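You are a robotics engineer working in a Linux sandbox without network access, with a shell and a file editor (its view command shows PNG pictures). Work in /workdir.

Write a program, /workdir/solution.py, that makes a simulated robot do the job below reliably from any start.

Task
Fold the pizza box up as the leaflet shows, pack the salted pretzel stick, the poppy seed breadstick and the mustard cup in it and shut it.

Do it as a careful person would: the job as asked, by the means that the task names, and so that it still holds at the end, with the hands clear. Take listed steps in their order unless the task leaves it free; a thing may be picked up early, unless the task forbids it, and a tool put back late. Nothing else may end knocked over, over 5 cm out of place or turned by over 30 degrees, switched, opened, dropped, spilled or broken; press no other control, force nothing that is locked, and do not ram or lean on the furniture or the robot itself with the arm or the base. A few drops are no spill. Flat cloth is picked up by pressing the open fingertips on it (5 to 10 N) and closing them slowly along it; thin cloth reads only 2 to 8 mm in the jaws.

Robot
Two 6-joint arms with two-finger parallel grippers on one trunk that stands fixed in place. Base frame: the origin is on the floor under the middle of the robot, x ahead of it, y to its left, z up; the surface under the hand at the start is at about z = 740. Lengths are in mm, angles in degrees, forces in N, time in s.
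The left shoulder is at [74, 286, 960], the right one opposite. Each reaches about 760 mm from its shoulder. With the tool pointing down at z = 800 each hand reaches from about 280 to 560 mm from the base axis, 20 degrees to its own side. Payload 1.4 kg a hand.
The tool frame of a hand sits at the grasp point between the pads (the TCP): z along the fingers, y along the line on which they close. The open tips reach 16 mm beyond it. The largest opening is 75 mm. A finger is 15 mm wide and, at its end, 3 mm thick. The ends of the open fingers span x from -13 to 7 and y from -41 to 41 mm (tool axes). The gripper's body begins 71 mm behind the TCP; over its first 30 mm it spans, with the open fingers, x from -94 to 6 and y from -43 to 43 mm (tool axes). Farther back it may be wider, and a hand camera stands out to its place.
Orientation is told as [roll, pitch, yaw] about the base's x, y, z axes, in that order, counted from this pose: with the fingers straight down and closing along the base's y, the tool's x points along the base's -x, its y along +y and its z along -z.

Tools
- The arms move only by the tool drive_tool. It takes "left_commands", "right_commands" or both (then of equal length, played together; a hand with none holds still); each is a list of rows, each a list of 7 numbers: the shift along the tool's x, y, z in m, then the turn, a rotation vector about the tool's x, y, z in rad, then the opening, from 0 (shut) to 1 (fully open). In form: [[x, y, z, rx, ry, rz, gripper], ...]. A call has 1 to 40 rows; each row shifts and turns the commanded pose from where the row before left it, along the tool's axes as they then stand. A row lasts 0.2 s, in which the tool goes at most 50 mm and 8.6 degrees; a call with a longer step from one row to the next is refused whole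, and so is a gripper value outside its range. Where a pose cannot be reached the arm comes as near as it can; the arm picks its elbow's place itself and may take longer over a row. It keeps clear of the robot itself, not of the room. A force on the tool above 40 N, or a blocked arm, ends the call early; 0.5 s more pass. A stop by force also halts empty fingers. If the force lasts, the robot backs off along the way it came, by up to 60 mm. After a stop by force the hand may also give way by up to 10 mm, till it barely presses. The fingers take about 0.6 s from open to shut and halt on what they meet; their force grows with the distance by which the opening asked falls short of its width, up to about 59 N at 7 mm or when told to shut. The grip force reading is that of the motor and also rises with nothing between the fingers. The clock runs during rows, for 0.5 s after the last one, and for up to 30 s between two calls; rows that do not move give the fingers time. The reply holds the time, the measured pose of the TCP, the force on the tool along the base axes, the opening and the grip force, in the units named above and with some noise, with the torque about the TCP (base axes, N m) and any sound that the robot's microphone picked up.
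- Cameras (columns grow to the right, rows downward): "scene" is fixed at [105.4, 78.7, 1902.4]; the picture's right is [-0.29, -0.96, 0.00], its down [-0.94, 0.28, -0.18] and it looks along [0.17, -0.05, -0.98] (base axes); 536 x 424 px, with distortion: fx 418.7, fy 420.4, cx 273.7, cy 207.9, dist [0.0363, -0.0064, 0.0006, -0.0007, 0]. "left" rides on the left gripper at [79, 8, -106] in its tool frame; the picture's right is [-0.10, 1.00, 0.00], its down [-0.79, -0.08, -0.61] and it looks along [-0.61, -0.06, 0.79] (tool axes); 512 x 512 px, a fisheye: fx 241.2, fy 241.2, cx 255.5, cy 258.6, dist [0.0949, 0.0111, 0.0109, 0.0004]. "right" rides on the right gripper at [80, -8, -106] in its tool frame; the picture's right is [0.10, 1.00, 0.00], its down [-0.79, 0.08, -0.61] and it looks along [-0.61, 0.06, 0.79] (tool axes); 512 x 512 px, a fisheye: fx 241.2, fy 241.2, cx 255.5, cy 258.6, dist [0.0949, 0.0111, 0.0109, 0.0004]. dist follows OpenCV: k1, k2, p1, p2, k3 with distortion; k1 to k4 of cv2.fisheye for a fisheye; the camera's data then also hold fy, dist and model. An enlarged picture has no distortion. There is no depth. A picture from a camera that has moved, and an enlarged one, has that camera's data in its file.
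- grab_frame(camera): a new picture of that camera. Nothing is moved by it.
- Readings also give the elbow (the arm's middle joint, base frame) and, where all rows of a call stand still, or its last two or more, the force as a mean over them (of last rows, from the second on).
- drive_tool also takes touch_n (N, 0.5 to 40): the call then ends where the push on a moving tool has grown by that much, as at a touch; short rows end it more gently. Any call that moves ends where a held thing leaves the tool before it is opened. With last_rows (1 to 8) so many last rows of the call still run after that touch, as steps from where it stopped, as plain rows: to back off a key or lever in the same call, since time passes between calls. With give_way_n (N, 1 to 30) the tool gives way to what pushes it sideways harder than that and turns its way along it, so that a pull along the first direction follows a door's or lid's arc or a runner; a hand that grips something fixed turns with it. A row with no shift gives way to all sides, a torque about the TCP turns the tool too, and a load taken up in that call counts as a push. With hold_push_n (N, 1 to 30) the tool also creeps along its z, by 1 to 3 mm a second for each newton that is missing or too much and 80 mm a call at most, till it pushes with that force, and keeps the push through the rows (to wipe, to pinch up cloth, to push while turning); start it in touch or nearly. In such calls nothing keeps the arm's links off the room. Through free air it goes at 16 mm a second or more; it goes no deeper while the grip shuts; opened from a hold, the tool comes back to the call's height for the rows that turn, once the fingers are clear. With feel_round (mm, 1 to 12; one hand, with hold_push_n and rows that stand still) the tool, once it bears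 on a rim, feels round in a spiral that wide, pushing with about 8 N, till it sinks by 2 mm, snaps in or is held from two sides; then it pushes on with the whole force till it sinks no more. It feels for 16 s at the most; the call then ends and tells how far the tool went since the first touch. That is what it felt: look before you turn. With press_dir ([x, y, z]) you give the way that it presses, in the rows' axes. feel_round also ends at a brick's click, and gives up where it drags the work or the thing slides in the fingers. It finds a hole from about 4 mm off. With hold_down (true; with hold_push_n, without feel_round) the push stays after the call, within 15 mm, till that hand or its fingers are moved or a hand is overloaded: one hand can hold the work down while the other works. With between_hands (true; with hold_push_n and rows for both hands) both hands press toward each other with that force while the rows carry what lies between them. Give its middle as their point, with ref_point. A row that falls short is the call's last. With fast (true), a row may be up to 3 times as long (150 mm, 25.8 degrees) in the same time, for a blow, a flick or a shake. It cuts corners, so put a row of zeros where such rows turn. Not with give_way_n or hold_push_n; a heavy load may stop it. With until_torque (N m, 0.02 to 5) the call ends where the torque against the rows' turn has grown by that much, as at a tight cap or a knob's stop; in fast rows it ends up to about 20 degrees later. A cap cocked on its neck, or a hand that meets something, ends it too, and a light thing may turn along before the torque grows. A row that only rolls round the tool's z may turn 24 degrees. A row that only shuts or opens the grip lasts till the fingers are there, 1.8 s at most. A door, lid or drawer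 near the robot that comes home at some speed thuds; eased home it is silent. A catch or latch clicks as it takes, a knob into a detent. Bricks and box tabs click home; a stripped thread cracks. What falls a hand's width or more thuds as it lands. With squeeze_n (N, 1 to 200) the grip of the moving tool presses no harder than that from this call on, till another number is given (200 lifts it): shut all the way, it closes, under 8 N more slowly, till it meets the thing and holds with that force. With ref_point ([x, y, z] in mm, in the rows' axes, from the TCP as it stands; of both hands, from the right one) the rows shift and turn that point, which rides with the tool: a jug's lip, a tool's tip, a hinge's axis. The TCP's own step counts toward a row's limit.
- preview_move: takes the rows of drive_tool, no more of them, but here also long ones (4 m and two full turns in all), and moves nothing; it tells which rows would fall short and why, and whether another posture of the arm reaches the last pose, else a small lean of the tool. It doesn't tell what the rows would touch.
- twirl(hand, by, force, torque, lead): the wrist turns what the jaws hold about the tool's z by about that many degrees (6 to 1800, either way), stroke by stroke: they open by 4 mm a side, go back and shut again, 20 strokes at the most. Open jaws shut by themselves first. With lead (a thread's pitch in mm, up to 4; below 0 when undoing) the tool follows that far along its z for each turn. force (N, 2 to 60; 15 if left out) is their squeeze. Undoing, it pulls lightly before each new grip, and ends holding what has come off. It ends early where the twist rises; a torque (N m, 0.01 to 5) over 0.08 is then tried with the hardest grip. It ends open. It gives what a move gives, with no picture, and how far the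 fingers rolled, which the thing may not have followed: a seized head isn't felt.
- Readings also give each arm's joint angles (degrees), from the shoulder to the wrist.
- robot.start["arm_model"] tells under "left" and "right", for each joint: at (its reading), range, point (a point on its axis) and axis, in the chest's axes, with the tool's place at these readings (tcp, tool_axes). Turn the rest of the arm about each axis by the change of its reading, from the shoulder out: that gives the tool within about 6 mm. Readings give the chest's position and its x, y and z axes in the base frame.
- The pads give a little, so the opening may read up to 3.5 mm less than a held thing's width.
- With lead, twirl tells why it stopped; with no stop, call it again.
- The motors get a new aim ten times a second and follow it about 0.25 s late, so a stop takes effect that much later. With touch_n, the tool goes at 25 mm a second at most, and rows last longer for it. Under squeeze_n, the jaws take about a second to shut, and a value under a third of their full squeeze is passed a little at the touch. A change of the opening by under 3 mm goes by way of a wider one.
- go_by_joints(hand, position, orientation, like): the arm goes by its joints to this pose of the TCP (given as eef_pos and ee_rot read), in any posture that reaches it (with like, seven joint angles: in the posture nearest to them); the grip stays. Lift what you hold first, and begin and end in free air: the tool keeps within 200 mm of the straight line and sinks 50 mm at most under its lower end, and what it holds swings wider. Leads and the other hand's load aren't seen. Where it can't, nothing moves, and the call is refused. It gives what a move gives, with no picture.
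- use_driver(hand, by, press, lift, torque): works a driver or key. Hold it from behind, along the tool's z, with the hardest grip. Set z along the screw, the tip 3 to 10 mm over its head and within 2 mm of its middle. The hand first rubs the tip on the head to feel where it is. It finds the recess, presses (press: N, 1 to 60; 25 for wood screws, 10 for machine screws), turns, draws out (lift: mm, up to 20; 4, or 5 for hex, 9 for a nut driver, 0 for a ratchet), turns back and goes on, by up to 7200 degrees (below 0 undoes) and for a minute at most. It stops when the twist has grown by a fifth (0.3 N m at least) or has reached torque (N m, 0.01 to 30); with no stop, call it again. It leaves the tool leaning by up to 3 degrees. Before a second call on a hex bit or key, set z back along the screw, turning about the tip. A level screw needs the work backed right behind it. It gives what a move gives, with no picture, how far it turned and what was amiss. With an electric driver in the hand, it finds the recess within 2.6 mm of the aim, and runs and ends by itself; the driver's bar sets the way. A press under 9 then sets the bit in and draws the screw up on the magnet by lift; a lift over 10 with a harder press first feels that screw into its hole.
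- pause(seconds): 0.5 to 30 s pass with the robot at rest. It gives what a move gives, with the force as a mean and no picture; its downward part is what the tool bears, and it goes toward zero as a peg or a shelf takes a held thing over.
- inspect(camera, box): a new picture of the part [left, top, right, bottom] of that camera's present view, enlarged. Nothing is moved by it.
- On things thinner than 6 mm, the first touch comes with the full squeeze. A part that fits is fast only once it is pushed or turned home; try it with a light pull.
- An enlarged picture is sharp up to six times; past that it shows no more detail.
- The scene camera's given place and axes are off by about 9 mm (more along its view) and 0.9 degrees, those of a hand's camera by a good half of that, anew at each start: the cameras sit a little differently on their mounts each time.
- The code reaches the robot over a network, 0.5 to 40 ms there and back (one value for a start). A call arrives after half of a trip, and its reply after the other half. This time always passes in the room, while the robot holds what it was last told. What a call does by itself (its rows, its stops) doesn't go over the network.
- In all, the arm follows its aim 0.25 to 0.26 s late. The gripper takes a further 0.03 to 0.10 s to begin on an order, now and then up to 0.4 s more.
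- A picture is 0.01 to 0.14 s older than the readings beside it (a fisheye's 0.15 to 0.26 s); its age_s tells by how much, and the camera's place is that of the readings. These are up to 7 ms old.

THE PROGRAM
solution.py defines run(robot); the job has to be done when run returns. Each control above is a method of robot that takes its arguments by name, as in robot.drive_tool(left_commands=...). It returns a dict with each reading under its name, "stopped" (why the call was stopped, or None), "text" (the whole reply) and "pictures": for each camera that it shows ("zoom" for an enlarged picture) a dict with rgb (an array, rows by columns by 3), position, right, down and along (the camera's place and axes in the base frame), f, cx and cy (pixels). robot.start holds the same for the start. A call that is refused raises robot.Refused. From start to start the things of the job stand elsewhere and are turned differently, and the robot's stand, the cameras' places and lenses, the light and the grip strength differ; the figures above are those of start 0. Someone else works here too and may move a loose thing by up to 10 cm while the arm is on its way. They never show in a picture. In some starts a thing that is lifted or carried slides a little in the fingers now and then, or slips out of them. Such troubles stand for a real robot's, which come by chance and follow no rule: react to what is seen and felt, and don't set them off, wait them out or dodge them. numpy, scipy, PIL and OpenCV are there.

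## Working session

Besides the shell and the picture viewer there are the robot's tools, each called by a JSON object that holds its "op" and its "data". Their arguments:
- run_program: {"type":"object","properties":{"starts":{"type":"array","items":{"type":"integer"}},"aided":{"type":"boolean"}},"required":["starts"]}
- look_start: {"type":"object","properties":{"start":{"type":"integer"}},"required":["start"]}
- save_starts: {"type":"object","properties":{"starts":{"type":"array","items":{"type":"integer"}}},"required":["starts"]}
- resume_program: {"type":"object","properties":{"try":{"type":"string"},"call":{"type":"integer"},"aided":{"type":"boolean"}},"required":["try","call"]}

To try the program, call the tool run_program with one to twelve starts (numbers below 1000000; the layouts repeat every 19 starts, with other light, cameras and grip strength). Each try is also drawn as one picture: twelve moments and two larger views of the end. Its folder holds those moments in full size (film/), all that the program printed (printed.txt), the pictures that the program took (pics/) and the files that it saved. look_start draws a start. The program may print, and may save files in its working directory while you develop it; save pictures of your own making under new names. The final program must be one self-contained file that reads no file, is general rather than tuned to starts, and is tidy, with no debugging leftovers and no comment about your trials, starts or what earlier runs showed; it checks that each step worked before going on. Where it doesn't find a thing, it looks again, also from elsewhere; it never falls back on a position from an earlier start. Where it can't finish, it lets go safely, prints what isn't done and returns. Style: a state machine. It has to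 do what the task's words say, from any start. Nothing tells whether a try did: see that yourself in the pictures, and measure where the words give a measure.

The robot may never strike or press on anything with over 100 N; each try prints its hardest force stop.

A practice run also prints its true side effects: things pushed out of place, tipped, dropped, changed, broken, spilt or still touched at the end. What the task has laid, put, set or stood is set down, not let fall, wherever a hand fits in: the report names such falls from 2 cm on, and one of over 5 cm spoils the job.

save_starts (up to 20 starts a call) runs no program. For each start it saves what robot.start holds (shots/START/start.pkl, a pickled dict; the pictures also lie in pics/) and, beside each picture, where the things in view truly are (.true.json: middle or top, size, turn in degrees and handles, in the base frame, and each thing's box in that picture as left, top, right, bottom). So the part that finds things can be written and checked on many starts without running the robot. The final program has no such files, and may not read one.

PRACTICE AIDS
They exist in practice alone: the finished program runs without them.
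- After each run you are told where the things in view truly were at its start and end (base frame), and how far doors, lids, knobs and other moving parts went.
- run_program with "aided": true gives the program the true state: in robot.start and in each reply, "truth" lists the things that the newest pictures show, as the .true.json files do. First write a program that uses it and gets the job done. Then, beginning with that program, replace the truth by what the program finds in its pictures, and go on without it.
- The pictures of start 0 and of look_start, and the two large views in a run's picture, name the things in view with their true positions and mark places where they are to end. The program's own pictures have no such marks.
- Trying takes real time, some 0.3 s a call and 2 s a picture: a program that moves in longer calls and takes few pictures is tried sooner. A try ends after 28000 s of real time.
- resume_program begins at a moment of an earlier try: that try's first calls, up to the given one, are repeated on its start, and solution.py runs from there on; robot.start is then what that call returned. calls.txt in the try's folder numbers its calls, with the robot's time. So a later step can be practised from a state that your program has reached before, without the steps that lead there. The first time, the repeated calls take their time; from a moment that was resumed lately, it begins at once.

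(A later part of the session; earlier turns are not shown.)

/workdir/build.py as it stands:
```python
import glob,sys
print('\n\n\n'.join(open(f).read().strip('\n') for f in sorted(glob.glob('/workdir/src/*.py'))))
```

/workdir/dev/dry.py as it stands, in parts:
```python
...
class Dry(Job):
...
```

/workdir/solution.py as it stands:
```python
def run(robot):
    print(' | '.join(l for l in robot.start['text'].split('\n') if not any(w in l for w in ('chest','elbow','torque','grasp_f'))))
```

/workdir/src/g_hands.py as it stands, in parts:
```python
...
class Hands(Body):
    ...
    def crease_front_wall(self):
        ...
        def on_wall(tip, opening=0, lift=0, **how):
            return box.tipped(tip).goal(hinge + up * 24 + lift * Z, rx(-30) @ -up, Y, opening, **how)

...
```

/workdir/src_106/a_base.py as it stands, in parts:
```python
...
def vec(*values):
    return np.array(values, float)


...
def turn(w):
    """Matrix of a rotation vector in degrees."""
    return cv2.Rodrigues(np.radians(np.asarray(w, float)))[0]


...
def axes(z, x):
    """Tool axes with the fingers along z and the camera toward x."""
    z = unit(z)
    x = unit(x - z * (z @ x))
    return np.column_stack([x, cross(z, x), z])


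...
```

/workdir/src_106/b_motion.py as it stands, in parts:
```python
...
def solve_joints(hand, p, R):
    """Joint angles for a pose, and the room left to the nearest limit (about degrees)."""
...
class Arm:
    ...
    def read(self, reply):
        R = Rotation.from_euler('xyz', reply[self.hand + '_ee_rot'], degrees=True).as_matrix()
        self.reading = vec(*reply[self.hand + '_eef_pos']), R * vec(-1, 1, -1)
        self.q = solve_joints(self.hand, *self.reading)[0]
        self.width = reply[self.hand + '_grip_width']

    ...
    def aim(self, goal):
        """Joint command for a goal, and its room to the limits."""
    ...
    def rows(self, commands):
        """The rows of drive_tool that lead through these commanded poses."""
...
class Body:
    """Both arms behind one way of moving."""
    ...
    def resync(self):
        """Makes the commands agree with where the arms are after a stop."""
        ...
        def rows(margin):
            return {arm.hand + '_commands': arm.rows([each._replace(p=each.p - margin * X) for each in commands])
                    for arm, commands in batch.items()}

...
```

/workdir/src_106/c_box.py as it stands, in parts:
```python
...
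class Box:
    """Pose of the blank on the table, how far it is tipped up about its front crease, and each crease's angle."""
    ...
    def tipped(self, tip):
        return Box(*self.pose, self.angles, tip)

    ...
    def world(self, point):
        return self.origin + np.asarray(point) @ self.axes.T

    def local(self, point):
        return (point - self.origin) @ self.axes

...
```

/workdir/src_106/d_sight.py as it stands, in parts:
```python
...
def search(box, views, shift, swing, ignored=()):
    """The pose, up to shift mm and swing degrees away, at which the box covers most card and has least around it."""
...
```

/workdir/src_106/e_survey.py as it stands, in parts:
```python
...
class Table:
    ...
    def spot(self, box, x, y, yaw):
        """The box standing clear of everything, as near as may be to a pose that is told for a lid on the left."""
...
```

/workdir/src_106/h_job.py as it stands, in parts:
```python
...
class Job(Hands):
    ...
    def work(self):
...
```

{"op": "resume_program", "data": {"try": "106_start96", "call": 329}}

```text
start 96: the program ran to its end; ended at 372 s after 0 calls; force stops 0; side effects: snack box front is still touched; picture: runs/109_start96/film.png
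truly, at the start (base frame, mm): pizza box middle [328.0, -178.0, 741.0], turned 3.0 degrees; salted pretzel stick middle [377.0, -477.0, 766.0], turned 18.0 degrees; pizza box inside top [328.0, -176.0, 743.0], turned 3.0 degrees; poppy seed breadstick middle [396.0, -544.0, 766.0], turned 13.0 degrees; mustard cup middle [423.0, 388.0, 755.0], turned -149.0 degrees; pizza box inner wall middle [337.0, -362.0, 741.0], turned to 0.0 degrees (shut 90.0, open 0.0); pizza box wall top middle [336.0, -334.0, 741.0], turned to -0.0 degrees (shut 90.0, open 0.0); pizza box back wall middle [322.0, -51.0, 741.0], turned to -0.0 degrees (shut 90.0, open 0.0); pizza box lid middle [317.0, 71.0, 741.0], turned to 0.0 degrees (shut 90.0, open 0.0); pizza box front wall middle [334.0, -305.0, 741.0], turned to -0.0 degrees (shut 90.0, open 0.0); pizza box left back ear middle [201.0, -57.0, 741.0], turned to 0.0 degrees (shut 90.0, open 0.0); pizza box left lid wing middle [204.0, 69.0, 741.0], turned to 0.0 degrees (shut 90.0, open 0.0); pizza box left front ear middle [213.0, -311.0, 741.0], turned to -0.0 degrees (shut 90.0, open 0.0); white serving board middle [386.0, -511.0, 746.0], turned -74.0 degrees; pizza box right lid wing middle [429.0, 80.0, 741.0], turned to 0.0 degrees (shut 90.0, open 0.0); pizza box right back ear middle [444.0, -45.0, 741.0], turned to 0.0 degrees (shut 90.0, open 0.0)
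truly, at the end (base frame, mm): pizza box middle [408.0, -59.0, 742.0], turned 5.0 degrees; salted pretzel stick middle [377.0, -477.0, 766.0], turned 18.0 degrees; pizza box inside top [408.0, -57.0, 743.0], turned 5.0 degrees; mustard cup middle [423.0, 388.0, 755.0], turned -149.0 degrees; pizza box front wall middle [418.0, -186.0, 741.0], turned to 0.1 degrees (shut 90.0, open 0.0); pizza box wall top middle [421.0, -215.0, 742.0], turned to 0.4 degrees (shut 90.0, open 0.0); pizza box inner wall middle [423.0, -243.0, 742.0], turned to -0.0 degrees (shut 90.0, open 0.0); pizza box left front ear middle [343.0, -168.0, 773.0], turned to 80.1 degrees (shut 90.0, open 0.0); pizza box right front ear middle [494.0, -157.0, 775.0], turned to 78.3 degrees (shut 90.0, open 0.0); pizza box left side middle [307.0, -67.0, 767.0], turned to 77.8 degrees (shut 90.0, open 0.0); pizza box left back ear middle [327.0, 33.0, 773.0], turned to 90.4 degrees (shut 90.0, open 0.0); pizza box right side middle [513.0, -51.0, 766.0], turned to 71.2 degrees (shut 90.0, open 0.0); pizza box back wall middle [398.0, 68.0, 742.0], turned to -0.5 degrees (shut 90.0, open 0.0); pizza box right back ear middle [478.0, 42.0, 775.0], turned to 95.5 degrees (shut 90.0, open 0.0); pizza box left lid wing middle [276.0, 184.0, 742.0], turned to 0.0 degrees (shut 90.0, open 0.0); pizza box lid middle [388.0, 189.0, 742.0], turned to 0.3 degrees (shut 90.0, open 0.0)
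truly, parts that move: pizza box inner wall turns from 90 (shut) to 0 (open) degrees: 0 at the start, 0 to 0 on the way, -0 at the end; pizza box wall top turns from 90 (shut) to 0 (open) degrees: -0 at the start, -0 to 0.4 on the way, 0.4 at the end; pizza box back wall turns from 90 (shut) to 0 (open) degrees: -0 at the start, -0.8 to -0 on the way, -0.5 at the end; pizza box lid turns from 90 (shut) to 0 (open) degrees: 0 at the start, 0 to 0.4 on the way, 0.3 at the end; pizza box front wall turns from 90 (shut) to 0 (open) degrees: -0 at the start, -0 to 0.3 on the way, 0.1 at the end; pizza box left back ear turns from 90 (shut) to 0 (open) degrees: 0 at the start, 0 to 90.5 on the way, 90.4 at the end; pizza box left lid wing turns from 90 (shut) to 0 (open) degrees: 0 at the start, 0 to 0 on the way, 0 at the end; pizza box left front ear turns from 90 (shut) to 0 (open) degrees: -0 at the start, -0 to 80.3 on the way, 80.1 at the end
left hand would fall short: row 2 (row 2: the arm would meet the other arm; short by 16.0 mm and 2.0 degrees; another posture of the arm reaches the last pose)
```

```bash
cd /workdir && cat mk.sh s.sh; cat dev/rig.py 2>/dev/null | head -220; ls dev; cat dev/dry.py; cat src/c_box.py | sed -n 40,149p
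```

```text
# usage: sh mk.sh "TRUTH=1;STOP='pack'" [rundir call]
(python3 build.py | sed 's/^    if score < .5:/    SCORES.append(score)\n&/'; echo; echo "SCORES=[]; TRUTH=0; STOP=None; SCENE=0; STATE=None; $1"; [ -n "$2" ] && echo "STATE='$(cat runs/$2/s$3.hex)'"; cat dev/rig.py) > solution.py; python3 -m py_compile solution.py
python3 dev/sum.py $1 | sed -E 's/Upset//g; s/<[0-9]+ \[.stopped[^>]*>//g; s/ \(array\(\[[0-9]?//g' | cut -c5-${2:-700}


# ================= development rig
import pickle, inspect as _inspect, time as _time, traceback
np.set_printoptions(precision=1,suppress=True,linewidth=200)
SHORT={'near side':'ns','far side':'fs','front wall':'fw','wall top':'top','inner wall':'in','back wall':'bw','lid':'lid','flap':'flap','near wing':'nW','far wing':'fW','far front ear':'ffe','near front ear':'nfe','far back ear':'fbe','near back ear':'nbe'}
class Rig(Job):
    def __init__(s,robot):
        s.f=open('log.txt','w'); s.truth={}; s.fresh={}; s.n=0; s.raw=[]; s.old={}; s.states=[]; s.lidside=1
        if STATE:
            d=pickle.loads(bytes.fromhex(STATE)); pics=robot.start.get('pictures'); robot.start['pictures']={h:dict(position=ZERO,right=X,down=Y,along=Z) for h in HANDS}
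        Job.__init__(s,robot)
        if STATE:
            for h,a in s.arms.items(): a.__dict__.update(d[h]); a.goal=Goal(*d[h]['goal'])
            s.box=Box(*d['box']); s.table=Table.__new__(Table); s.table.edge=d['edge']; s.table.room=cv2.imdecode(d['room'],0).astype('f4')
            s.front,s.rear=(s.arms['right'],s.arms['left'])[::s.box.lid_side]; s.holding={s.arms[h]:'box' for h in d['holding']}; s.packed=list(THINGS[:d['packed']])
            s.__dict__.update(d['rest']); s.survey=getattr(s,d['state'])
        s.note(robot.start)
    def log(s,*a): print(re.sub(' +',' ',' '.join(map(str,a))).replace('[ ','['),file=s.f,flush=True)
    def dump(s,state):
        d={h:{**a.__dict__,'goal':tuple(a.goal)} for h,a in s.arms.items()}
        d.update(box=(*s.box.pose,s.box.angles,s.box.tip),edge=s.table.edge,room=cv2.imencode('.png',np.uint8(np.minimum(s.table.room,20)))[1],holding=[a.hand for a in s.holding],packed=len(s.packed),state=state,
                 rest={k:getattr(s,k) for k in ('unsure','tries','clicks','n','truth','lidside')})
        open('s%d.hex'%s.n,'w').write(pickle.dumps(d).hex())
    def note(s,r):
        f={x['name'].replace('pizza box ',''):x for x in r.get('truth',[])}
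        if 'pizza box' in f: s.lidside=1 if cosd(f['pizza box']['yaw'])>0 else -1
        n,fa=('near','far')[::s.lidside]
        f={k.replace('left',n).replace('right',fa).replace('lid ',''):v for k,v in f.items()}
        for v in f.values(): v['n']=s.n
        s.truth.update(f)
    def ask(s,control,**a):
        s.n+=1; r=Job.ask(s,control,**a); s.note(r)
        if control in('grab_frame','inspect'): s.raw.append(next(iter(r['pictures'].values())))
        elif control!='preview_move':
            s.moved=s.n
            odd=[l for l in r['text'].split('\n') if not l.startswith(('time','left_','right_','chest','left joints','right joints','stops so'))]
            if odd and (control=='drive_tool' or 'heard' in r['text']): s.log('  !!',s.n,str(odd)[:230])
        return r
    def view(s,arm):
        v=Job.view(s,arm); s.raw[-1]=(s.raw[-1],v.p,v.R,*arm.pose(),arm.width); return v
    def true_box(s):
        PV={'near side':(-96.5,0),'far side':(96.5,0),'back wall':(0,101.5),'front wall':(0,-101.5),'pizza box':(0,0)}
        F={k:v for k,v in s.truth.items() if v['n']>=getattr(s,'moved',0)}
        ang={k:v['now'] for k,v in F.items() if 'now' in v}; tip=F['pizza box']['tilt'] if 'pizza box' in F and s.box.tip else s.box.tip
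        a=[];b=[]
        for k,v in F.items():
            if k in PV: a.append((PV[k][0]*s.lidside,-101.5+(PV[k][1]+101.5)*cosd(tip))); b.append(v.get('pivot',v['centre'])[:2])
        if len(a)<2: return None,ang
        a=np.array(a)@[1,1j];b=np.array(b)@[1,1j]; z=((b-b.mean())*np.conj(a-a.mean())).sum()
        if 'pizza box' in F: z+=1e4*np.exp(1j*np.radians(F['pizza box']['yaw']))
        z/=abs(z); o=b.mean()-z*a.mean(); box=Box(o.real,o.imag,np.degrees(np.angle(z)),None,tip)
        if 'back wall' not in ang and 'flap' in F and 'lid' in F:
            d=box.local(vec(*F['flap']['pivot']))-box.local(vec(*F['lid']['pivot'])); ang['back wall']=(atand(d[2],d[1])+30)%360-30-ang['lid']
        return box,ang
    def changes(s):
        b=s.truth.get('pizza box'); new={SHORT[k]:round(v['now']) for k,v in s.truth.items() if 'now' in v}
        if b: new['box']=(*map(round,b['centre'][:2]),round(b['yaw']),b['tilt'])
        ch={k:v for k,v in new.items() if abs(np.subtract(v,s.old.get(k,0))).max()>1.5}; s.old.update(ch)
        return ' '.join('%s=%s'%kv for kv in ch.items())
    def move(s,ways,**o):
        who=[f.function for f in _inspect.stack(0)[1:3] if f.function!='persist'][0]
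        try: Job.move(s,ways,**o)
        finally:
            if s.table and who!='go':
                t=''
                for a in ways:
                    p,R=a.pose(); at=a.goal.at*vec(1,0,0)+vec(0,np.sign(a.goal.at[1])*a.width/2,TIP); q,Rq,j=chain(a.hand,a.q); w=1/(STIFFNESS*FRICTION_LAG+.08)
                    F=np.linalg.lstsq(jacobian(j,q+Rq@at)*w[:,None],a.load()*w,rcond=None)[0]@s.box.axes
                    t+=' %s(%.0f %.0f %.0f) L(%.0f %.0f %.0f) F(%.0f %.0f %.0f)%.0f w%.1f'%(a.hand[0],*s.box.local(p+R@at),*(a.lag()@s.box.axes),*F,norm(s.reply[a.hand+'_ft_force']),a.width)
                t+=''.join(' H%.0f'%norm(s.reply[a.hand+'_ft_force']) for a in s.pressing if a not in ways)
                s.log('',s.n,who[:8]+t.replace('-0','0'),s.changes())
            elif s.table and max(norm(a.lag()) for a in ways)>6: s.log(' golag',s.n,[a.lag() for a in ways])
    def store(s,kind,**d):
        pickle.dump(dict(d,truth=s.truth,n=s.n,moved=getattr(s,'moved',0)),open('%s%d.pkl'%(kind,s.n),'wb'))
    def look(s,*arms):
        prior,unsure=s.box,dict(s.unsure); s.raw=[]; ok=True
        try: Job.look(s,*arms)
        except Lost:
            ok=False; s.log(' LOST')
            if not TRUTH: raise
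        finally:
            raw=list(s.raw)
            if s.truth and SCENE: s.ask('grab_frame',camera='scene')
            tb,ang=s.true_box(); b=s.box
            s.store('look',raw=raw,prior=(*prior.pose,prior.angles,prior.tip),unsure=unsure,true=tb and (*tb.pose,ang,tb.tip),who=_inspect.stack(0)[1].function)
            t=' look %d %s'%(s.n,b.pose)+''.join(' %s=%.0f'%(SHORT[k],b.angles[k]) for k in unsure)
            if tb: e=b.pose-tb.pose; e[2]=wrap(e[2]); t+=' ERR %s'%e+''.join(' %s%+.0f'%(SHORT[k],b.angles[k]-v) for k,v in ang.items() if abs(b.angles[k]-v)>2.5)
            s.log(t,'|',s.changes())
        if TRUTH: s.box=(tb or s.box).folded({**(prior.angles if TRUTH>1 else s.box.angles),**ang}); s.unsure={}
    def spot_thing(s,arm,t,*a):
        s.raw=[]; f=Job.spot_thing(s,arm,t,*a); c=s.truth.get(t.name)
        s.store('thing',raw=list(s.raw),name=t.name,box=(*s.box.pose,s.box.angles,s.box.tip))
        s.log(' thing',s.n,t.name[:7],'%.2f'%SCORES[-1],f and (f.foot,round(atand(f.axis[1],f.axis[0]))),c and (c['centre'],c['yaw'],c['tilt']))
        return Find(vec(*c['centre'][:2],c['foot_top_z'][0]),rz(c['yaw'])@X) if TRUTH and c else f
    def recover(s,upset):
        s.log('UPSET',s.n,repr(upset)[:300],traceback.extract_tb(upset.__traceback__)[2:4][-1].name); print('UPSET',s.n,str(upset)[:90]); Job.recover(s,upset)
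def _wrap(name):
    def state(s):
        if name==STOP: return None
        if name!='survey': s.dump(name)
        s.log('==',name,s.n,'t=%.0f'%s.reply['time']); s.states.append(name)
        r=getattr(Job,name)(s)
        if name=='survey':
            s.log(s.box.pose,[a.cal.round(2).tolist() for a in s.arms.values()],s.table and s.table.edge,[a.cast*100 for a in s.arms.values()])
            if s.table: cv2.imwrite('room.png',np.uint8(np.minimum(s.table.room*8,255)))
        return r
    state.__doc__=getattr(Job,name).__doc__; setattr(Rig,name,state)
for _n in 'survey fold_sides fold_ears fold_front_wall fold_back_wall fold_wings fold_flap pack shut'.split(): _wrap(_n)
_cal=calibrate
def calibrate(*a):
    r=_cal(*a); RIG.log('misses',r[2],[np.array([x[1].agreement*10 for x in v]) for v in a[1].values()],[len(v[1]) for v in a[2].values()]); return r
def run(robot):
    global RIG
    RIG=Rig(robot); exec(globals().get('HOOK',''),globals(),{'s':RIG}); t0=_time.process_time(); RIG.work()
    print(dict(Counter(RIG.states)).values(),'t',round(RIG.reply['time']),'cpu',round(_time.process_time()-t0),'clicks',RIG.clicks)

def adopt(s):
    for a in s.arms.values(): a.read(s.robot.start); a.adrift=True
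    s.resync()
def sprung(s):
    adopt(s); s.expect('front wall', 89, 35, 95); s.expect('wall top', 90, 54, 90); s.expect('inner wall', 89, 5, 113)
def at_roll(s,F=14):
    sprung(s); s.box=Box(387,-46.5,.5,s.box.angles); g=s.rear.goal._replace(opening=0,force=-F*Z,at=TIP*Z); s.move({s.rear:[g,g]}); s.pressing=[s.rear]; s.seat_tabs()
def spikes(s):
    for F in (14,18,22,26,30):
        for k in range(3):
            try:
                g=s.rear.goal._replace(opening=0,force=-F*Z,at=TIP*Z); s.move({s.rear:[g,g]})
                G=lambda z,o:s.box.goal(vec(0,-98,z),-Z,-X,o)
                if k==0 and F==14: s.move({s.front:[G(90,30)]*3+[G(11,30)]})
                s.move({s.front:[G(11,o) for o in (25,12,0,0,0,0,30,30,30,30)]})
            except Upset as e: s.resync()
    s.move({s.front:[G(90,30)]})
def stopped(s):
    sprung(s); s.box=Box(387,-47.5,.5,s.box.angles); s.pressing=[s.rear]; s.rear.goal=s.rear.goal._replace(opening=0); Job.recover(s,Upset('x'))
CAL.pkl
arm1.py
cal12.py
clear.py
dry.py
easel.py
ed.py
ends.py
ev.py
exp.py
fit12.pkl
fit18.pkl
fit4.pkl
lib0.py
lib1.py
off.py
offline_cal.py
pp.py
prims.py
prims_079.py
prims_inner_first.py
probe.py
rect.png
rig.py
rig2.py
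sh.py
sum.py
th.py
th2.py
tp.py
vis1.py
# kinematic dry run of the job on all layouts
exec(open('/workdir/dev/off.py').read())
import inspect
class Fake:
    class Refused(Exception): pass
    def __init__(s,n): s.start=pickle.load(open(f'shots/{n}/start.pkl','rb'))
class Dry(Job):
    def __init__(s,n):
        super().__init__(Fake(n)); s.n=n; s.T={}
        for c in ('left','right','scene'): s.T.update(truth(f'shots/{n}/pics/000_{c}.true.json'))
        s.worst={}; s.rows=0; s.Q=[]
    def move(s,ways,**o):
        who=[f.function for f in inspect.stack(0)[1:4] if f.function not in('go','grip','<dictcomp>')][0]; n=0
        for arm,goals in ways.items():
            for g in goals:
                q,r=arm.aim(g); k=who+' '+arm.hand[0]; s.Q.append((who,arm.hand,g))
                if r<s.worst.get(k,(1,))[0]: s.worst[k]=(round(r),q.round().astype(int).tolist())
            try: n=max(n,len(arm.path(goals)))
            except Upset: s.worst['path '+who]=1; arm.goal=goals[-1]
            arm.q=arm.q_command=arm.q_wanted=arm.aim(arm.goal._replace(force=ZERO))[0]
            arm.width=arm.goal.opening or {'pinch_up':70,'take_box':8.6,'pick_up':40,'put_down':40}.get(who,2.1)
        s.rows+=n+2.5
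    def wait(s,t): s.rows+=t*5; s.clicks+=2*(inspect.stack(0)[1].function=='seat_tabs')
    def look(s,*a): s.unsure={}
    def view(s,a): pass
    def spot_thing(s,arm,t):
        if inspect.stack(0)[1].function=='put_down': return None
        c=s.T[t.name]; return Find(vec(*c['centre'][:2],c['foot_top_z'][0]),rz(c['yaw'])@X)
    def survey(s):
        t=s.T['pizza box']; s.box=Box(*t['centre'][:2],t['yaw']); l,r=s.arms.values(); s.front,s.rear=(r,l)[::s.box.lid_side]
        global sight_blank
        real=sight_blank; sight_blank=lambda *a:Sighting(0,0,1)
        for a in l,r: s.sight_from(a,SURVEY)
        sight_blank=real
        S=[sight_blank(View(p),s.box,90,12) for p in s.robot.start['pictures'].values()]
        s.table=Table(s.box,S)
        if not MAP: s.table.room[:]=99; s.table.edge=0
        return s.fold_sides
MAP=0; colour_cast=lambda *a:0
if 'dry' in sys.argv[0]:
  for n in map(int,sys.argv[1:]) if sys.argv[1:] else range(19):
    d=Dry(n); d.work(); print(n,round(d.rows/5),d.worst)
    """Pose of the blank on the table, how far it is tipped up about its front crease, and each crease's angle."""

    def __init__(self, x, y, yaw, angles=None, tip=0.0):
        self.pose = vec(x, y, yaw)
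        self.angles = angles or dict.fromkeys(PANELS, 0.0)
        self.tip = tip
        self.lid_side = 1 if cosd(yaw) > 0 else -1
        level, pivot = rz(yaw) * vec(self.lid_side, 1, 1), PANELS['front wall'].pivot + 1.5 * Z
        self.axes = level @ rx(tip)
        self.origin = vec(x, y, TABLE) + (level - self.axes) @ pivot

    def moved(self, change):
        return Box(*(self.pose + change), self.angles, self.tip)

    def folded(self, angles):
        return Box(*self.pose, {**self.angles, **angles}, self.tip)

    def tipped(self, tip):
        return Box(*self.pose, self.angles, tip)

    def unmirrored(self, x, y, yaw):
        """A pose of this box as it would be with the lid on the left, or the other way round."""
        return x, y * self.lid_side, wrap(yaw if self.lid_side > 0 else 180 - yaw)

    def near(self, other, slack):
        x, y, yaw = other.pose - self.pose
        return (abs(vec(x, y, wrap(yaw))) < slack).all()

    def lid_angle(self):
        return self.angles['back wall'] + self.angles['lid']

    def frames(self):
        """For each panel, the rotation and shift that take it from the flat blank to its place in the box frame."""
        frames = {}
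        for name, panel in PANELS.items():
            R, t = frames.get(panel.parent, (np.eye(3), 1.5 * Z))
            fold = turn(cross(panel.out, Z) * self.angles[name])
            frames[name] = R @ fold, t + R @ (panel.pivot - fold @ panel.pivot)
        return frames

    def place(self, flat, owner):
        """Where points of the flat blank are in the box frame; owner numbers their panels."""
        R, t = map(np.array, zip(*self.frames().values()))
        return np.einsum('nij,...nj->...ni', R[owner], flat) + t[owner]

    def hinge(self, name, along=0.0):
        """A point of a crease, the way to the panel's free edge, and the way in which it folds."""
        panel = PANELS[name]
        R, t = self.frames()[name]
        return R @ (panel.pivot + along * abs(cross(panel.out, Z))) + t, R @ panel.out, R[:, 2]

    def world(self, point):
        return self.origin + np.asarray(point) @ self.axes.T

    def local(self, point):
        return (point - self.origin) @ self.axes

    def goal(self, point, fingers, camera, width, pad=None, depth=0.0, force=ZERO, opening=None, step=30):
        """Goal that puts a fingertip at a point; pad picks the finger on that side, depth a place up its pad."""
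        R = axes(self.axes @ fingers, self.axes @ camera)
        at = vec(1, 0 if pad is None else np.sign(R[:, 1] @ self.axes @ pad) * width / 2, TIP - depth)
        return Goal(self.world(point) - R @ at, R, width if opening is None else opening, self.axes @ force, at, step)


def draw_blank():
    """Map of the flat blank with the number of the panel at each millimetre."""
    chart = np.full((620, 320), -1, np.int16)
    for number, panel in enumerate(PANELS.values()):
        cv2.fillPoly(chart, [np.int32((np.array(panel.outline) + (160, 220)) * 16)], number, shift=4)
    return chart


def panel_at(flat, chart=draw_blank()):
    return chart[np.clip(flat[..., 1] + 220.5, 0, 619).astype(int), np.clip(flat[..., 0] + 160.5, 0, 319).astype(int)]


def trace_rims():
    """Points all round each panel, the way out of the panel there, and the panel's number."""
    rows = []
    for number, panel in enumerate(PANELS.values()):
        corners = [vec(*corner, 0) for corner in panel.outline]
        for a, b in zip(corners, corners[1:] + corners[:1]):
            count = max(1, round(norm(b - a) / 6))
            rows += [(a + (b - a) * (i + .5) / count, cross(unit(b - a), Z), number) for i in range(count)]
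    return map(np.array, zip(*rows))


RIM, RIM_OUT, RIM_PANEL = trace_rims()
RIM_NEIGHBOUR = np.where(panel_at(RIM + RIM_OUT * 1.1) < 0, -1, panel_at(RIM + RIM_OUT * 2))


def moving_with(names):
    """For each panel, whether it moves with one of these creases."""
    moves = {None: False}
    for name, panel in PANELS.items():
        moves[name] = name in names or moves[panel.parent]
    return np.array([moves[name] for name in PANELS])


def first_hit(box, eye, points):
    """At what share of the way from the eye to each point (box frame) the first panel lies."""
    nearest = np.full(points.shape[:-1], np.inf)
    for number, (R, t) in enumerate(box.frames().values()):
        start, way = (eye - t) @ R, (points - eye) @ R
        share = -start[2] / (way[..., 2] + 1e-9)
        hit = (share > 0) & (panel_at(start + way * share[..., None]) == number)
        nearest[hit] = np.minimum(nearest, share)[hit]
    return nearest
```

```bash
cd /workdir && (python3 build.py; cat <<'E'


def run(robot):
    robot.start['pictures']={h:dict(position=ZERO,right=X,down=Y,along=Z) for h in HANDS}
    b=Body(robot); L,Rr=b.arms.values()
    p0,R0=L.reading; pr,RR=Rr.reading
    print(p0,L.q.round(),pr,Rr.q.round())
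    box=Box(410,-62,5)
    def pose(tip,lean,dv=0,roll=0):
        A=box.axes; T=box.tipped(tip)
        tipp=box.local(p0+R0[:,2]*TIP)+dv*Y
        R=T.axes@ry(roll)@rx(-(lean-30))@A.T@R0
        return T.world(tipp)-R[:,2]*TIP,R
    def hit(p,R,right):
        t=robot.preview_move(left_commands=L.rows([Goal(p0,R0,0),Goal(p,R,0)]),right_commands=Rr.rows([Goal(*right,0)]*2))['text']
        return 'other arm' in t
    def room(p,R,right,d):
        lo,hi=-20,100
        for _ in range(5):
            m=(lo+hi)/2
            if hit(p+d*m,R,right): hi=m
            else: lo=m
        return round(lo)
    tipr=pr+RR[:,2]*TIP
    def rp(turnv,shift=ZERO):
        R=turn(vec(*turnv))@RR; return tipr+shift-R[:,2]*TIP,R
    for name,a,right in (('now',(38,30),rp((0,0,0))),('lean38',(38,38),rp((0,0,0))),('lean45',(38,45),rp((0,0,0))),('tip34',(34,30),rp((0,0,0))),
                         ('dv15',(38,30,15),rp((0,0,0))),('rlean+6',(38,30),rp((6,0,0))),('ru+20',(38,30),rp((0,0,0),20*X)),
                         ('rroll+20',(38,30),rp(RR[:,2]*20)),('rroll-20',(38,30),rp(RR[:,2]*-20))):
        p,R=pose(*a)
        print(name,[room(p,R,right,d) for d in (-Y,X)],'joints flat',solve_joints('left',*pose(0,*a[1:]))[0].round(),'tipped',solve_joints('left',p,R)[0].round(),round(solve_joints('left',p,R)[1]))
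E
) > solution.py
```

```text
(no output)
```

{"op": "resume_program", "data": {"try": "106_start96", "call": 300}}

```text
start 96: the program ran to its end; ended at 354 s after 90 calls; force stops 0; side effects: snack box front is still touched; snack box left side is still touched; picture: runs/110_start96/film.png
truly, at the start (base frame, mm): pizza box middle [328.0, -178.0, 741.0], turned 3.0 degrees; salted pretzel stick middle [377.0, -477.0, 766.0], turned 18.0 degrees; pizza box inside top [328.0, -176.0, 743.0], turned 3.0 degrees; poppy seed breadstick middle [396.0, -544.0, 766.0], turned 13.0 degrees; mustard cup middle [423.0, 388.0, 755.0], turned -149.0 degrees; pizza box inner wall middle [337.0, -362.0, 741.0], turned to 0.0 degrees (shut 90.0, open 0.0); pizza box wall top middle [336.0, -334.0, 741.0], turned to -0.0 degrees (shut 90.0, open 0.0); pizza box back wall middle [322.0, -51.0, 741.0], turned to -0.0 degrees (shut 90.0, open 0.0); pizza box lid middle [317.0, 71.0, 741.0], turned to 0.0 degrees (shut 90.0, open 0.0); pizza box front wall middle [334.0, -305.0, 741.0], turned to -0.0 degrees (shut 90.0, open 0.0); pizza box left back ear middle [201.0, -57.0, 741.0], turned to 0.0 degrees (shut 90.0, open 0.0); pizza box left lid wing middle [204.0, 69.0, 741.0], turned to 0.0 degrees (shut 90.0, open 0.0); pizza box left front ear middle [213.0, -311.0, 741.0], turned to -0.0 degrees (shut 90.0, open 0.0); white serving board middle [386.0, -511.0, 746.0], turned -74.0 degrees; pizza box right lid wing middle [429.0, 80.0, 741.0], turned to 0.0 degrees (shut 90.0, open 0.0); pizza box right back ear middle [444.0, -45.0, 741.0], turned to 0.0 degrees (shut 90.0, open 0.0)
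truly, at the end (base frame, mm): pizza box middle [408.0, -62.0, 742.0], turned 5.0 degrees; salted pretzel stick middle [377.0, -477.0, 766.0], turned 18.0 degrees; pizza box inside top [408.0, -60.0, 743.0], turned 5.0 degrees; poppy seed breadstick middle [396.0, -544.0, 766.0], turned 13.0 degrees; mustard cup middle [423.0, 388.0, 755.0], turned -149.0 degrees; pizza box front wall middle [419.0, -189.0, 741.0], turned to 0.1 degrees (shut 90.0, open 0.0); pizza box wall top middle [421.0, -217.0, 741.0], turned to 0.2 degrees (shut 90.0, open 0.0); pizza box left back ear middle [332.0, 30.0, 768.0], turned to 90.7 degrees (shut 90.0, open 0.0); pizza box inner wall middle [423.0, -246.0, 742.0], turned to -0.0 degrees (shut 90.0, open 0.0); pizza box left side middle [311.0, -70.0, 767.0], turned to 87.6 degrees (shut 90.0, open 0.0); pizza box left front ear middle [348.0, -170.0, 768.0], turned to 80.2 degrees (shut 90.0, open 0.0); pizza box right front ear middle [494.0, -159.0, 775.0], turned to 79.0 degrees (shut 90.0, open 0.0); pizza box back wall middle [398.0, 65.0, 742.0], turned to -0.1 degrees (shut 90.0, open 0.0); pizza box right side middle [513.0, -53.0, 766.0], turned to 71.2 degrees (shut 90.0, open 0.0); pizza box right back ear middle [478.0, 40.0, 775.0], turned to 95.6 degrees (shut 90.0, open 0.0); pizza box left lid wing middle [276.0, 181.0, 742.0], turned to 0.0 degrees (shut 90.0, open 0.0)
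truly, parts that move: pizza box inner wall turns from 90 (shut) to 0 (open) degrees: 0 at the start, 0 to 0 on the way, -0 at the end; pizza box wall top turns from 90 (shut) to 0 (open) degrees: -0 at the start, -0 to 0.2 on the way, 0.2 at the end; pizza box back wall turns from 90 (shut) to 0 (open) degrees: -0 at the start, -0.1 to 0.2 on the way, -0.1 at the end; pizza box lid turns from 90 (shut) to 0 (open) degrees: 0 at the start, -0.1 to 0 on the way, -0 at the end; pizza box front wall turns from 90 (shut) to 0 (open) degrees: -0 at the start, -0 to 0.2 on the way, 0.1 at the end; pizza box left back ear turns from 90 (shut) to 0 (open) degrees: 0 at the start, 0 to 154.4 on the way, 90.7 at the end; pizza box left lid wing turns from 90 (shut) to 0 (open) degrees: 0 at the start, 0 to 0 on the way, 0 at the end; pizza box left front ear turns from 90 (shut) to 0 (open) degrees: -0 at the start, -0 to 141.7 on the way, 80.2 at the end
[300.5 -26.5 789.4] [-52.  26. 124.  -2. -13. -34.] [ 410.7 -194.5  749.1] [  2.  46. 104.  27.  35.   2.]
now [96, 96] joints flat [-52.  26. 124.  -2. -13. -34.] tipped [-62.  62.  37.  83.   6. -28.] 3
lean38 [78, 96] joints flat [-49.  25. 132. -15. -18. -33.] tipped [-61.  49.  59.  66.   3. -29.] 12
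lean45 [51, 96] joints flat [-47.  25. 138. -27. -23. -32.] tipped [-60.  41.  73.  54.   0. -30.] 21
tip34 [96, 96] joints flat [-52.  26. 124.  -2. -13. -34.] tipped [-62.  52.  56.  70.   5. -29.] 10
dv15 [96, 96] joints flat [-50.  24. 127.  -3. -14. -35.] tipped [-62.  57.  44.  81.   6. -29.] 5
rlean+6 [96, 96] joints flat [-52.  26. 124.  -2. -13. -34.] tipped [-62.  62.  37.  83.   6. -28.] 3
ru+20 [96, 96] joints flat [-52.  26. 124.  -2. -13. -34.] tipped [-62.  62.  37.  83.   6. -28.] 3
rroll+20 [96, 96] joints flat [-52.  26. 124.  -2. -13. -34.] tipped [-62.  62.  37.  83.   6. -28.] 3
rroll-20 [96, 96] joints flat [-52.  26. 124.  -2. -13. -34.] tipped [-62.  62.  37.  83.   6. -28.] 3
```

```bash
cd /workdir && python3 - <<'E'
s=open('solution.py').read()
s=s[:s.index("    for name,a,right in (('now'")]
s+='''    right=rp((0,0,0))
    for a in (38,30),(38,34),(38,38),(38,42),(36,38):
        p,R=pose(*a); out=[]
        for m in (-30,-15,0,15,30,45):
            t=robot.preview_move(left_commands=L.rows([Goal(p0,R0,0),Goal(p-m*Y,R,0)]),right_commands=Rr.rows([Goal(*right,0)]*2))['text']
            k=re.search(r'row \\d+: ([^;]*); short by ([\\d.]+)',t)
            out.append((m,k and (k[1][-12:],k[2])))
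        print(a,p.round(),out)
'''
open('solution.py','w').write(s)
E
```

```text
(no output)
```

{"op": "resume_program", "data": {"try": "106_start96", "call": 300}}

```text
start 96: the program ran to its end; ended at 354 s after 30 calls; force stops 0; side effects: snack box front is still touched; snack box left side is still touched; picture: runs/111_start96/film.png
truly, at the start (base frame, mm): pizza box middle [328.0, -178.0, 741.0], turned 3.0 degrees; salted pretzel stick middle [377.0, -477.0, 766.0], turned 18.0 degrees; pizza box inside top [328.0, -176.0, 743.0], turned 3.0 degrees; poppy seed breadstick middle [396.0, -544.0, 766.0], turned 13.0 degrees; mustard cup middle [423.0, 388.0, 755.0], turned -149.0 degrees; pizza box inner wall middle [337.0, -362.0, 741.0], turned to 0.0 degrees (shut 90.0, open 0.0); pizza box wall top middle [336.0, -334.0, 741.0], turned to -0.0 degrees (shut 90.0, open 0.0); pizza box back wall middle [322.0, -51.0, 741.0], turned to -0.0 degrees (shut 90.0, open 0.0); pizza box lid middle [317.0, 71.0, 741.0], turned to 0.0 degrees (shut 90.0, open 0.0); pizza box front wall middle [334.0, -305.0, 741.0], turned to -0.0 degrees (shut 90.0, open 0.0); pizza box left back ear middle [201.0, -57.0, 741.0], turned to 0.0 degrees (shut 90.0, open 0.0); pizza box left lid wing middle [204.0, 69.0, 741.0], turned to 0.0 degrees (shut 90.0, open 0.0); pizza box left front ear middle [213.0, -311.0, 741.0], turned to -0.0 degrees (shut 90.0, open 0.0); white serving board middle [386.0, -511.0, 746.0], turned -74.0 degrees; pizza box right lid wing middle [429.0, 80.0, 741.0], turned to 0.0 degrees (shut 90.0, open 0.0); pizza box right back ear middle [444.0, -45.0, 741.0], turned to 0.0 degrees (shut 90.0, open 0.0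)
truly, at the end (base frame, mm): pizza box middle [408.0, -62.0, 742.0], turned 5.0 degrees; salted pretzel stick middle [377.0, -477.0, 766.0], turned 18.0 degrees; pizza box inside top [408.0, -60.0, 743.0], turned 5.0 degrees; poppy seed breadstick middle [396.0, -544.0, 766.0], turned 13.0 degrees; mustard cup middle [423.0, 388.0, 755.0], turned -149.0 degrees; pizza box front wall middle [419.0, -189.0, 741.0], turned to 0.1 degrees (shut 90.0, open 0.0); pizza box wall top middle [421.0, -217.0, 741.0], turned to 0.2 degrees (shut 90.0, open 0.0); pizza box left back ear middle [332.0, 30.0, 768.0], turned to 90.7 degrees (shut 90.0, open 0.0); pizza box inner wall middle [423.0, -246.0, 742.0], turned to -0.0 degrees (shut 90.0, open 0.0); pizza box left side middle [311.0, -70.0, 767.0], turned to 87.6 degrees (shut 90.0, open 0.0); pizza box left front ear middle [348.0, -170.0, 768.0], turned to 80.2 degrees (shut 90.0, open 0.0); pizza box right front ear middle [494.0, -159.0, 775.0], turned to 79.0 degrees (shut 90.0, open 0.0); pizza box back wall middle [398.0, 65.0, 742.0], turned to -0.1 degrees (shut 90.0, open 0.0); pizza box right side middle [513.0, -53.0, 766.0], turned to 71.2 degrees (shut 90.0, open 0.0); pizza box right back ear middle [478.0, 40.0, 775.0], turned to 95.6 degrees (shut 90.0, open 0.0); pizza box left lid wing middle [276.0, 181.0, 742.0], turned to 0.0 degrees (shut 90.0, open 0.0)
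truly, parts that move: pizza box inner wall turns from 90 (shut) to 0 (open) degrees: 0 at the start, 0 to 0 on the way, -0 at the end; pizza box wall top turns from 90 (shut) to 0 (open) degrees: -0 at the start, -0 to 0.2 on the way, 0.2 at the end; pizza box back wall turns from 90 (shut) to 0 (open) degrees: -0 at the start, -0.1 to -0 on the way, -0.1 at the end; pizza box lid turns from 90 (shut) to 0 (open) degrees: 0 at the start, 0 to 0 on the way, 0 at the end; pizza box front wall turns from 90 (shut) to 0 (open) degrees: -0 at the start, -0 to 0.1 on the way, 0.1 at the end; pizza box left back ear turns from 90 (shut) to 0 (open) degrees: 0 at the start, 0 to 90.7 on the way, 90.7 at the end; pizza box left lid wing turns from 90 (shut) to 0 (open) degrees: 0 at the start, 0 to 0 on the way, 0 at the end; pizza box left front ear turns from 90 (shut) to 0 (open) degrees: -0 at the start, -0 to 80.2 on the way, 80.2 at the end
[300.5 -26.5 789.4] [-52.  26. 124.  -2. -13. -34.] [ 410.7 -194.5  749.1] [  2.  46. 104.  27.  35.   2.]
(38, 30) [306. -87. 869.] [(-30, None), (-15, None), (0, None), (15, ('this posture', '4.0')), (30, ('he shoulder)', '9.0')), (45, ('he shoulder)', '15.0'))]
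(38, 34) [306. -86. 869.] [(-30, None), (-15, None), (0, None), (15, None), (30, None), (45, ('he shoulder)', '8.0'))]
(38, 38) [306. -85. 869.] [(-30, None), (-15, None), (0, None), (15, None), (30, None), (45, ('he other arm', '4.0'))]
(38, 42) [305. -84. 869.] [(-30, None), (-15, None), (0, None), (15, None), (30, None), (45, None)]
(36, 38) [305. -80. 866.] [(-30, None), (-15, None), (0, None), (15, None), (30, None), (45, None)]
```

```bash
cd /workdir && python3 - <<'E'
s=open('solution.py').read()
s=s.replace("Goal(p-m*Y,R,0)]),right_commands=Rr.rows([Goal(*right,0)]*2))","Goal(p+m*d,R,0)]))")
s=s.replace("for a in (38,30),(38,34),(38,38),(38,42),(36,38):","for a,d in [(a,d) for a in ((38,30),(38,38),(38,42)) for d in (-Y,Z,-X,X)]:").replace("(-30,-15,0,15,30,45)","(0,15,30,45,60)").replace("print(a,p.round(),out)","print(a,d,[o for o in out if o[1]])")
open('solution.py','w').write(s)
E
```

```text
(no output)
```

{"op": "resume_program", "data": {"try": "106_start96", "call": 300}}

```text
start 96: the program ran to its end; ended at 354 s after 60 calls; force stops 0; side effects: snack box front is still touched; snack box left side is still touched; picture: runs/112_start96/film.png
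truly, at the start (base frame, mm): pizza box middle [328.0, -178.0, 741.0], turned 3.0 degrees; salted pretzel stick middle [377.0, -477.0, 766.0], turned 18.0 degrees; pizza box inside top [328.0, -176.0, 743.0], turned 3.0 degrees; poppy seed breadstick middle [396.0, -544.0, 766.0], turned 13.0 degrees; mustard cup middle [423.0, 388.0, 755.0], turned -149.0 degrees; pizza box inner wall middle [337.0, -362.0, 741.0], turned to 0.0 degrees (shut 90.0, open 0.0); pizza box wall top middle [336.0, -334.0, 741.0], turned to -0.0 degrees (shut 90.0, open 0.0); pizza box back wall middle [322.0, -51.0, 741.0], turned to -0.0 degrees (shut 90.0, open 0.0); pizza box lid middle [317.0, 71.0, 741.0], turned to 0.0 degrees (shut 90.0, open 0.0); pizza box front wall middle [334.0, -305.0, 741.0], turned to -0.0 degrees (shut 90.0, open 0.0); pizza box left back ear middle [201.0, -57.0, 741.0], turned to 0.0 degrees (shut 90.0, open 0.0); pizza box left lid wing middle [204.0, 69.0, 741.0], turned to 0.0 degrees (shut 90.0, open 0.0); pizza box left front ear middle [213.0, -311.0, 741.0], turned to -0.0 degrees (shut 90.0, open 0.0); white serving board middle [386.0, -511.0, 746.0], turned -74.0 degrees; pizza box right lid wing middle [429.0, 80.0, 741.0], turned to 0.0 degrees (shut 90.0, open 0.0); pizza box right back ear middle [444.0, -45.0, 741.0], turned to 0.0 degrees (shut 90.0, open 0.0)
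truly, at the end (base frame, mm): pizza box middle [408.0, -62.0, 742.0], turned 5.0 degrees; salted pretzel stick middle [377.0, -477.0, 766.0], turned 18.0 degrees; pizza box inside top [408.0, -60.0, 743.0], turned 5.0 degrees; poppy seed breadstick middle [396.0, -544.0, 766.0], turned 13.0 degrees; mustard cup middle [423.0, 388.0, 755.0], turned -149.0 degrees; pizza box front wall middle [419.0, -189.0, 741.0], turned to 0.1 degrees (shut 90.0, open 0.0); pizza box wall top middle [421.0, -217.0, 741.0], turned to 0.2 degrees (shut 90.0, open 0.0); pizza box left back ear middle [332.0, 30.0, 768.0], turned to 90.7 degrees (shut 90.0, open 0.0); pizza box inner wall middle [423.0, -246.0, 742.0], turned to -0.0 degrees (shut 90.0, open 0.0); pizza box left side middle [311.0, -70.0, 767.0], turned to 87.6 degrees (shut 90.0, open 0.0); pizza box left front ear middle [348.0, -170.0, 768.0], turned to 80.2 degrees (shut 90.0, open 0.0); pizza box right front ear middle [494.0, -159.0, 775.0], turned to 79.0 degrees (shut 90.0, open 0.0); pizza box back wall middle [398.0, 65.0, 742.0], turned to -0.1 degrees (shut 90.0, open 0.0); pizza box right side middle [513.0, -53.0, 766.0], turned to 71.2 degrees (shut 90.0, open 0.0); pizza box right back ear middle [478.0, 40.0, 775.0], turned to 95.6 degrees (shut 90.0, open 0.0); pizza box left lid wing middle [276.0, 181.0, 742.0], turned to 0.0 degrees (shut 90.0, open 0.0)
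truly, parts that move: pizza box inner wall turns from 90 (shut) to 0 (open) degrees: 0 at the start, 0 to 0 on the way, -0 at the end; pizza box wall top turns from 90 (shut) to 0 (open) degrees: -0 at the start, -0 to 0.2 on the way, 0.2 at the end; pizza box back wall turns from 90 (shut) to 0 (open) degrees: -0 at the start, -0.1 to -0 on the way, -0.1 at the end; pizza box lid turns from 90 (shut) to 0 (open) degrees: 0 at the start, 0 to 0 on the way, 0 at the end; pizza box front wall turns from 90 (shut) to 0 (open) degrees: -0 at the start, -0 to 0.1 on the way, 0.1 at the end; pizza box left back ear turns from 90 (shut) to 0 (open) degrees: 0 at the start, 0 to 90.7 on the way, 90.7 at the end; pizza box left lid wing turns from 90 (shut) to 0 (open) degrees: 0 at the start, 0 to 0 on the way, 0 at the end; pizza box left front ear turns from 90 (shut) to 0 (open) degrees: -0 at the start, -0 to 80.2 on the way, 80.2 at the end
[300.5 -26.5 789.4] [-52.  26. 124.  -2. -13. -34.] [ 410.7 -194.5  749.1] [  2.  46. 104.  27.  35.   2.]
(38, 30) [-0. -1. -0.] [(15, ('this posture', '4.0')), (30, ('he shoulder)', '9.0')), (45, ('he shoulder)', '15.0')), (60, ('this posture', '24.0'))]
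(38, 30) [0. 0. 1.] [(30, ('this posture', '8.0')), (45, ('he other arm', '15.0')), (60, ('he other arm', '22.0'))]
(38, 30) [-1. -0. -0.] []
(38, 30) [1. 0. 0.] [(30, ('this posture', '4.0')), (45, ('he shoulder)', '6.0')), (60, ('he shoulder)', '10.0'))]
(38, 38) [-0. -1. -0.] [(45, ('he other arm', '4.0')), (60, ('this posture', '12.0'))]
(38, 38) [0. 0. 1.] []
(38, 38) [-1. -0. -0.] []
(38, 38) [1. 0. 0.] []
(38, 42) [-0. -1. -0.] [(60, ('he other arm', '10.0'))]
(38, 42) [0. 0. 1.] []
(38, 42) [-1. -0. -0.] []
(38, 42) [1. 0. 0.] []
```

```bash
cd /workdir && sed -i 's/rx(-30) @ -up, Y, opening/rx(-39) @ -up, Y, opening/' src/g_hands.py && sh mk.sh "SCENE=0" && cat dev/off.py | head -20 && cat > dev/marg.py <<'E'
import sys
sys.argv=['x']
exec(open('/workdir/dev/dry.py').read())
import itertools
class D2(Dry):
    def bring_to(s,wish,slack=(12,20,6)):
        r=Dry.bring_to(s,wish,slack)
        if not r:
            sp=s.table.spot(s.box,*wish); s.box=Box(*(sp.pose+s.k*vec(*slack)*.97),s.box.angles,s.box.tip)
        return r
W={}
for n in (0,7):
  for k in itertools.product((-1,1),repeat=3):
    d=D2(n); d.k=vec(*k); d.work()
    for who,h,g in d.Q:
        q,r=d.arms[h].aim(g); key=who+' '+('F' if d.arms[h] is d.front else 'R')
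        if r<W.get(key,(99,))[0]: W[key]=(round(r,1),q.round().astype(int).tolist(),n,k)
for k,v in sorted(W.items(),key=lambda kv:kv[1][0]):
    if v[0]<12: print(k,v)
E
python3 dev/marg.py
```

```text
import sys
exec(''.join(open('/workdir/src/'+f).read() for f in sorted(__import__('os').listdir('/workdir/src')) if f.endswith('.py')))
np.set_printoptions(precision=1,suppress=True,linewidth=200)
def seg(a,b,n=12): return np.linspace(a,b,n)
def hand_points(w):
    P=[]
    for s in (1,-1):
        for x0,x1 in ((6,6),(-4,-77)):
            P+= [seg((x0,s*(w/2+3),16),(x1,s*(w/2+(25 if x1>0 else 12)),-71),20), seg((x0,s*(w/2+1),16),(x1,s*(w/2+1),-71),20)]
        for x in (6,-94): P.append(seg((x,s*43,-71),(x,s*43,-130),6))
        P.append(seg((6,s*43,-71),(-94,s*43,-71)))
    P.append(seg((0,0,-130),(85,0,-115)))
    P.append(np.array([(88+a,b,-112+c) for a in (-18,18) for b in (-20,20) for c in (-18,18)]))
    return np.vstack(P)
def clearance(box,g,names):
    P=box.local(g.p+hand_points(g.opening)@g.R.T); best=1e9
    for n in names:
        R,t=box.frame(n); Q=(P-t)@R; poly=np.array(PANELS[n].outline,np.float32)
        d=np.array([max(0,-cv2.pointPolygonTest(poly,(float(q[0]),float(q[1])),True)) for q in Q])
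        best=min(best,np.hypot(d,Q[:,2]).min())
sweep_over F (-30.2, [-32, 77, 22, 84, -25, -71], 7, (1, -1, -1))
crease_lid R (np.float64(-16.0), [23, 69, 39, 88, -66, -43], 0, (1, 1, -1))
pinch_up F (-13.7, [-39, 75, 22, 85, -2, -56], 7, (1, -1, -1))
carry F (-10.8, [-32, 72, 22, 81, -27, -70], 7, (1, -1, -1))
crease_ear R (-2.2, [-24, 73, 22, 72, -8, 19], 0, (1, -1, -1))
sight_from F (np.float64(-0.4), [11, -14, 115, 63, 19, 118], 0, (1, 1, 1))
roll_inner_wall F (np.float64(0.1), [15, 47, 69, 88, -49, -32], 7, (1, 1, -1))
look_over_box R (2.0, [-6, 38, 36, 86, -19, -6], 0, (1, 1, -1))
ferry R (2.0, [35, 46, 36, 86, 1, -111], 7, (1, -1, 1))
look_along_lid R (np.float64(2.1), [16, -13, 90, 86, 12, -97], 7, (1, 1, 1))
sight_from R (np.float64(2.4), [14, -13, 115, 61, 18, 116], 7, (1, 1, 1))
open_and_rise R (2.7, [55, 62, 38, 76, 4, 48], 7, (-1, 1, 1))
seek F (np.float64(3.3), [-20, 24, 70, 85, 0, 20], 0, (-1, -1, -1))
seek R (np.float64(3.3), [20, 24, 70, 85, 0, -20], 0, (-1, -1, -1))
ferry F (np.float64(3.4), [30, 47, 70, 61, 5, -115], 0, (1, 1, 1))
put_down F (np.float64(3.4), [30, 54, 76, 47, 5, -115], 0, (1, 1, 1))
open_and_rise F (np.float64(3.4), [30, 46, 68, 62, 5, -115], 0, (1, 1, 1))
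put_down R (3.6, [55, 62, 40, 74, 4, 48], 7, (-1, 1, 1))
hold R (3.9, [-34, 70, 41, 30, -31, 38], 0, (1, -1, -1))
release R (3.9, [-34, 70, 41, 30, -31, 38], 0, (1, -1, -1))
park R (np.float64(5.2), [-44, 1, 91, 83, 0, 14], 7, (1, 1, 1))
crease_back_wall R (np.float64(5.2), [-37, -12, 85, 83, -7, 74], 0, (-1, -1, -1))
park F (np.float64(5.2), [44, 1, 91, 83, 0, -14], 7, (1, 1, 1))
close_in F (np.float64(5.3), [-23, 49, 47, 83, 0, -62], 0, (1, -1, 1))
crease_wing R (np.float64(6.4), [24, 2, 70, 82, 14, 28], 7, (1, 1, 1))
look_over_box F (6.5, [22, 50, 48, 79, 14, -9], 0, (1, 1, 1))
close_in R (np.float64(7.9), [-55, 36, 76, 81, 16, -50], 7, (1, 1, 1))
crease_ear F (8.3, [11, 58, 52, 60, 10, -7], 0, (1, 1, 1))
crease_front_wall R (8.7, [61, 51, 52, 71, -1, 25], 7, (1, 1, -1))
together R (np.float64(9.1), [-45, 22, 75, 79, 0, 80], 0, (-1, -1, -1))
pick_up F (np.float64(11.6), [-11, 40, 82, 56, -5, 106], 0, (1, 1, 1))
```

```bash
cd /workdir && (python3 build.py; cat <<'E'


def run(robot):
    robot.start['pictures']={h:dict(position=ZERO,right=X,down=Y,along=Z) for h in HANDS}
    b=Body(robot); L,Rr=b.arms.values()
    odd=lambda t:[l[:170] for l in t.split('\n') if 'short' in l]
    L.adrift=True; b.resync(); p0,R0=L.command; print(p0,L.q.round())
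    home=p0+20*Y
    def goto(p):
        b.do('drive_tool',left_commands=L.rows([Goal(L.command[0]+(p-L.command[0])*k/4,R0,75) for k in (1,2,3,4)])); L.command=p,R0; print(' back',odd(b.reply['text']))
    goto(home)
    for d in (-Y,Z,X,-X):
        rows=L.rows([Goal(home+d*5*k,R0,75) for k in range(1,17)])
        print(d,'preview',odd(robot.preview_move(left_commands=rows)['text']))
        b.do('drive_tool',left_commands=rows); print('  drive',odd(b.reply['text']),L.reading[0],L.q.round())
        if d is Z: robot.grab_frame(camera='scene')
        L.adrift=True; b.resync(); goto(home)
E
) > solution.py
```

```text
(no output)
```

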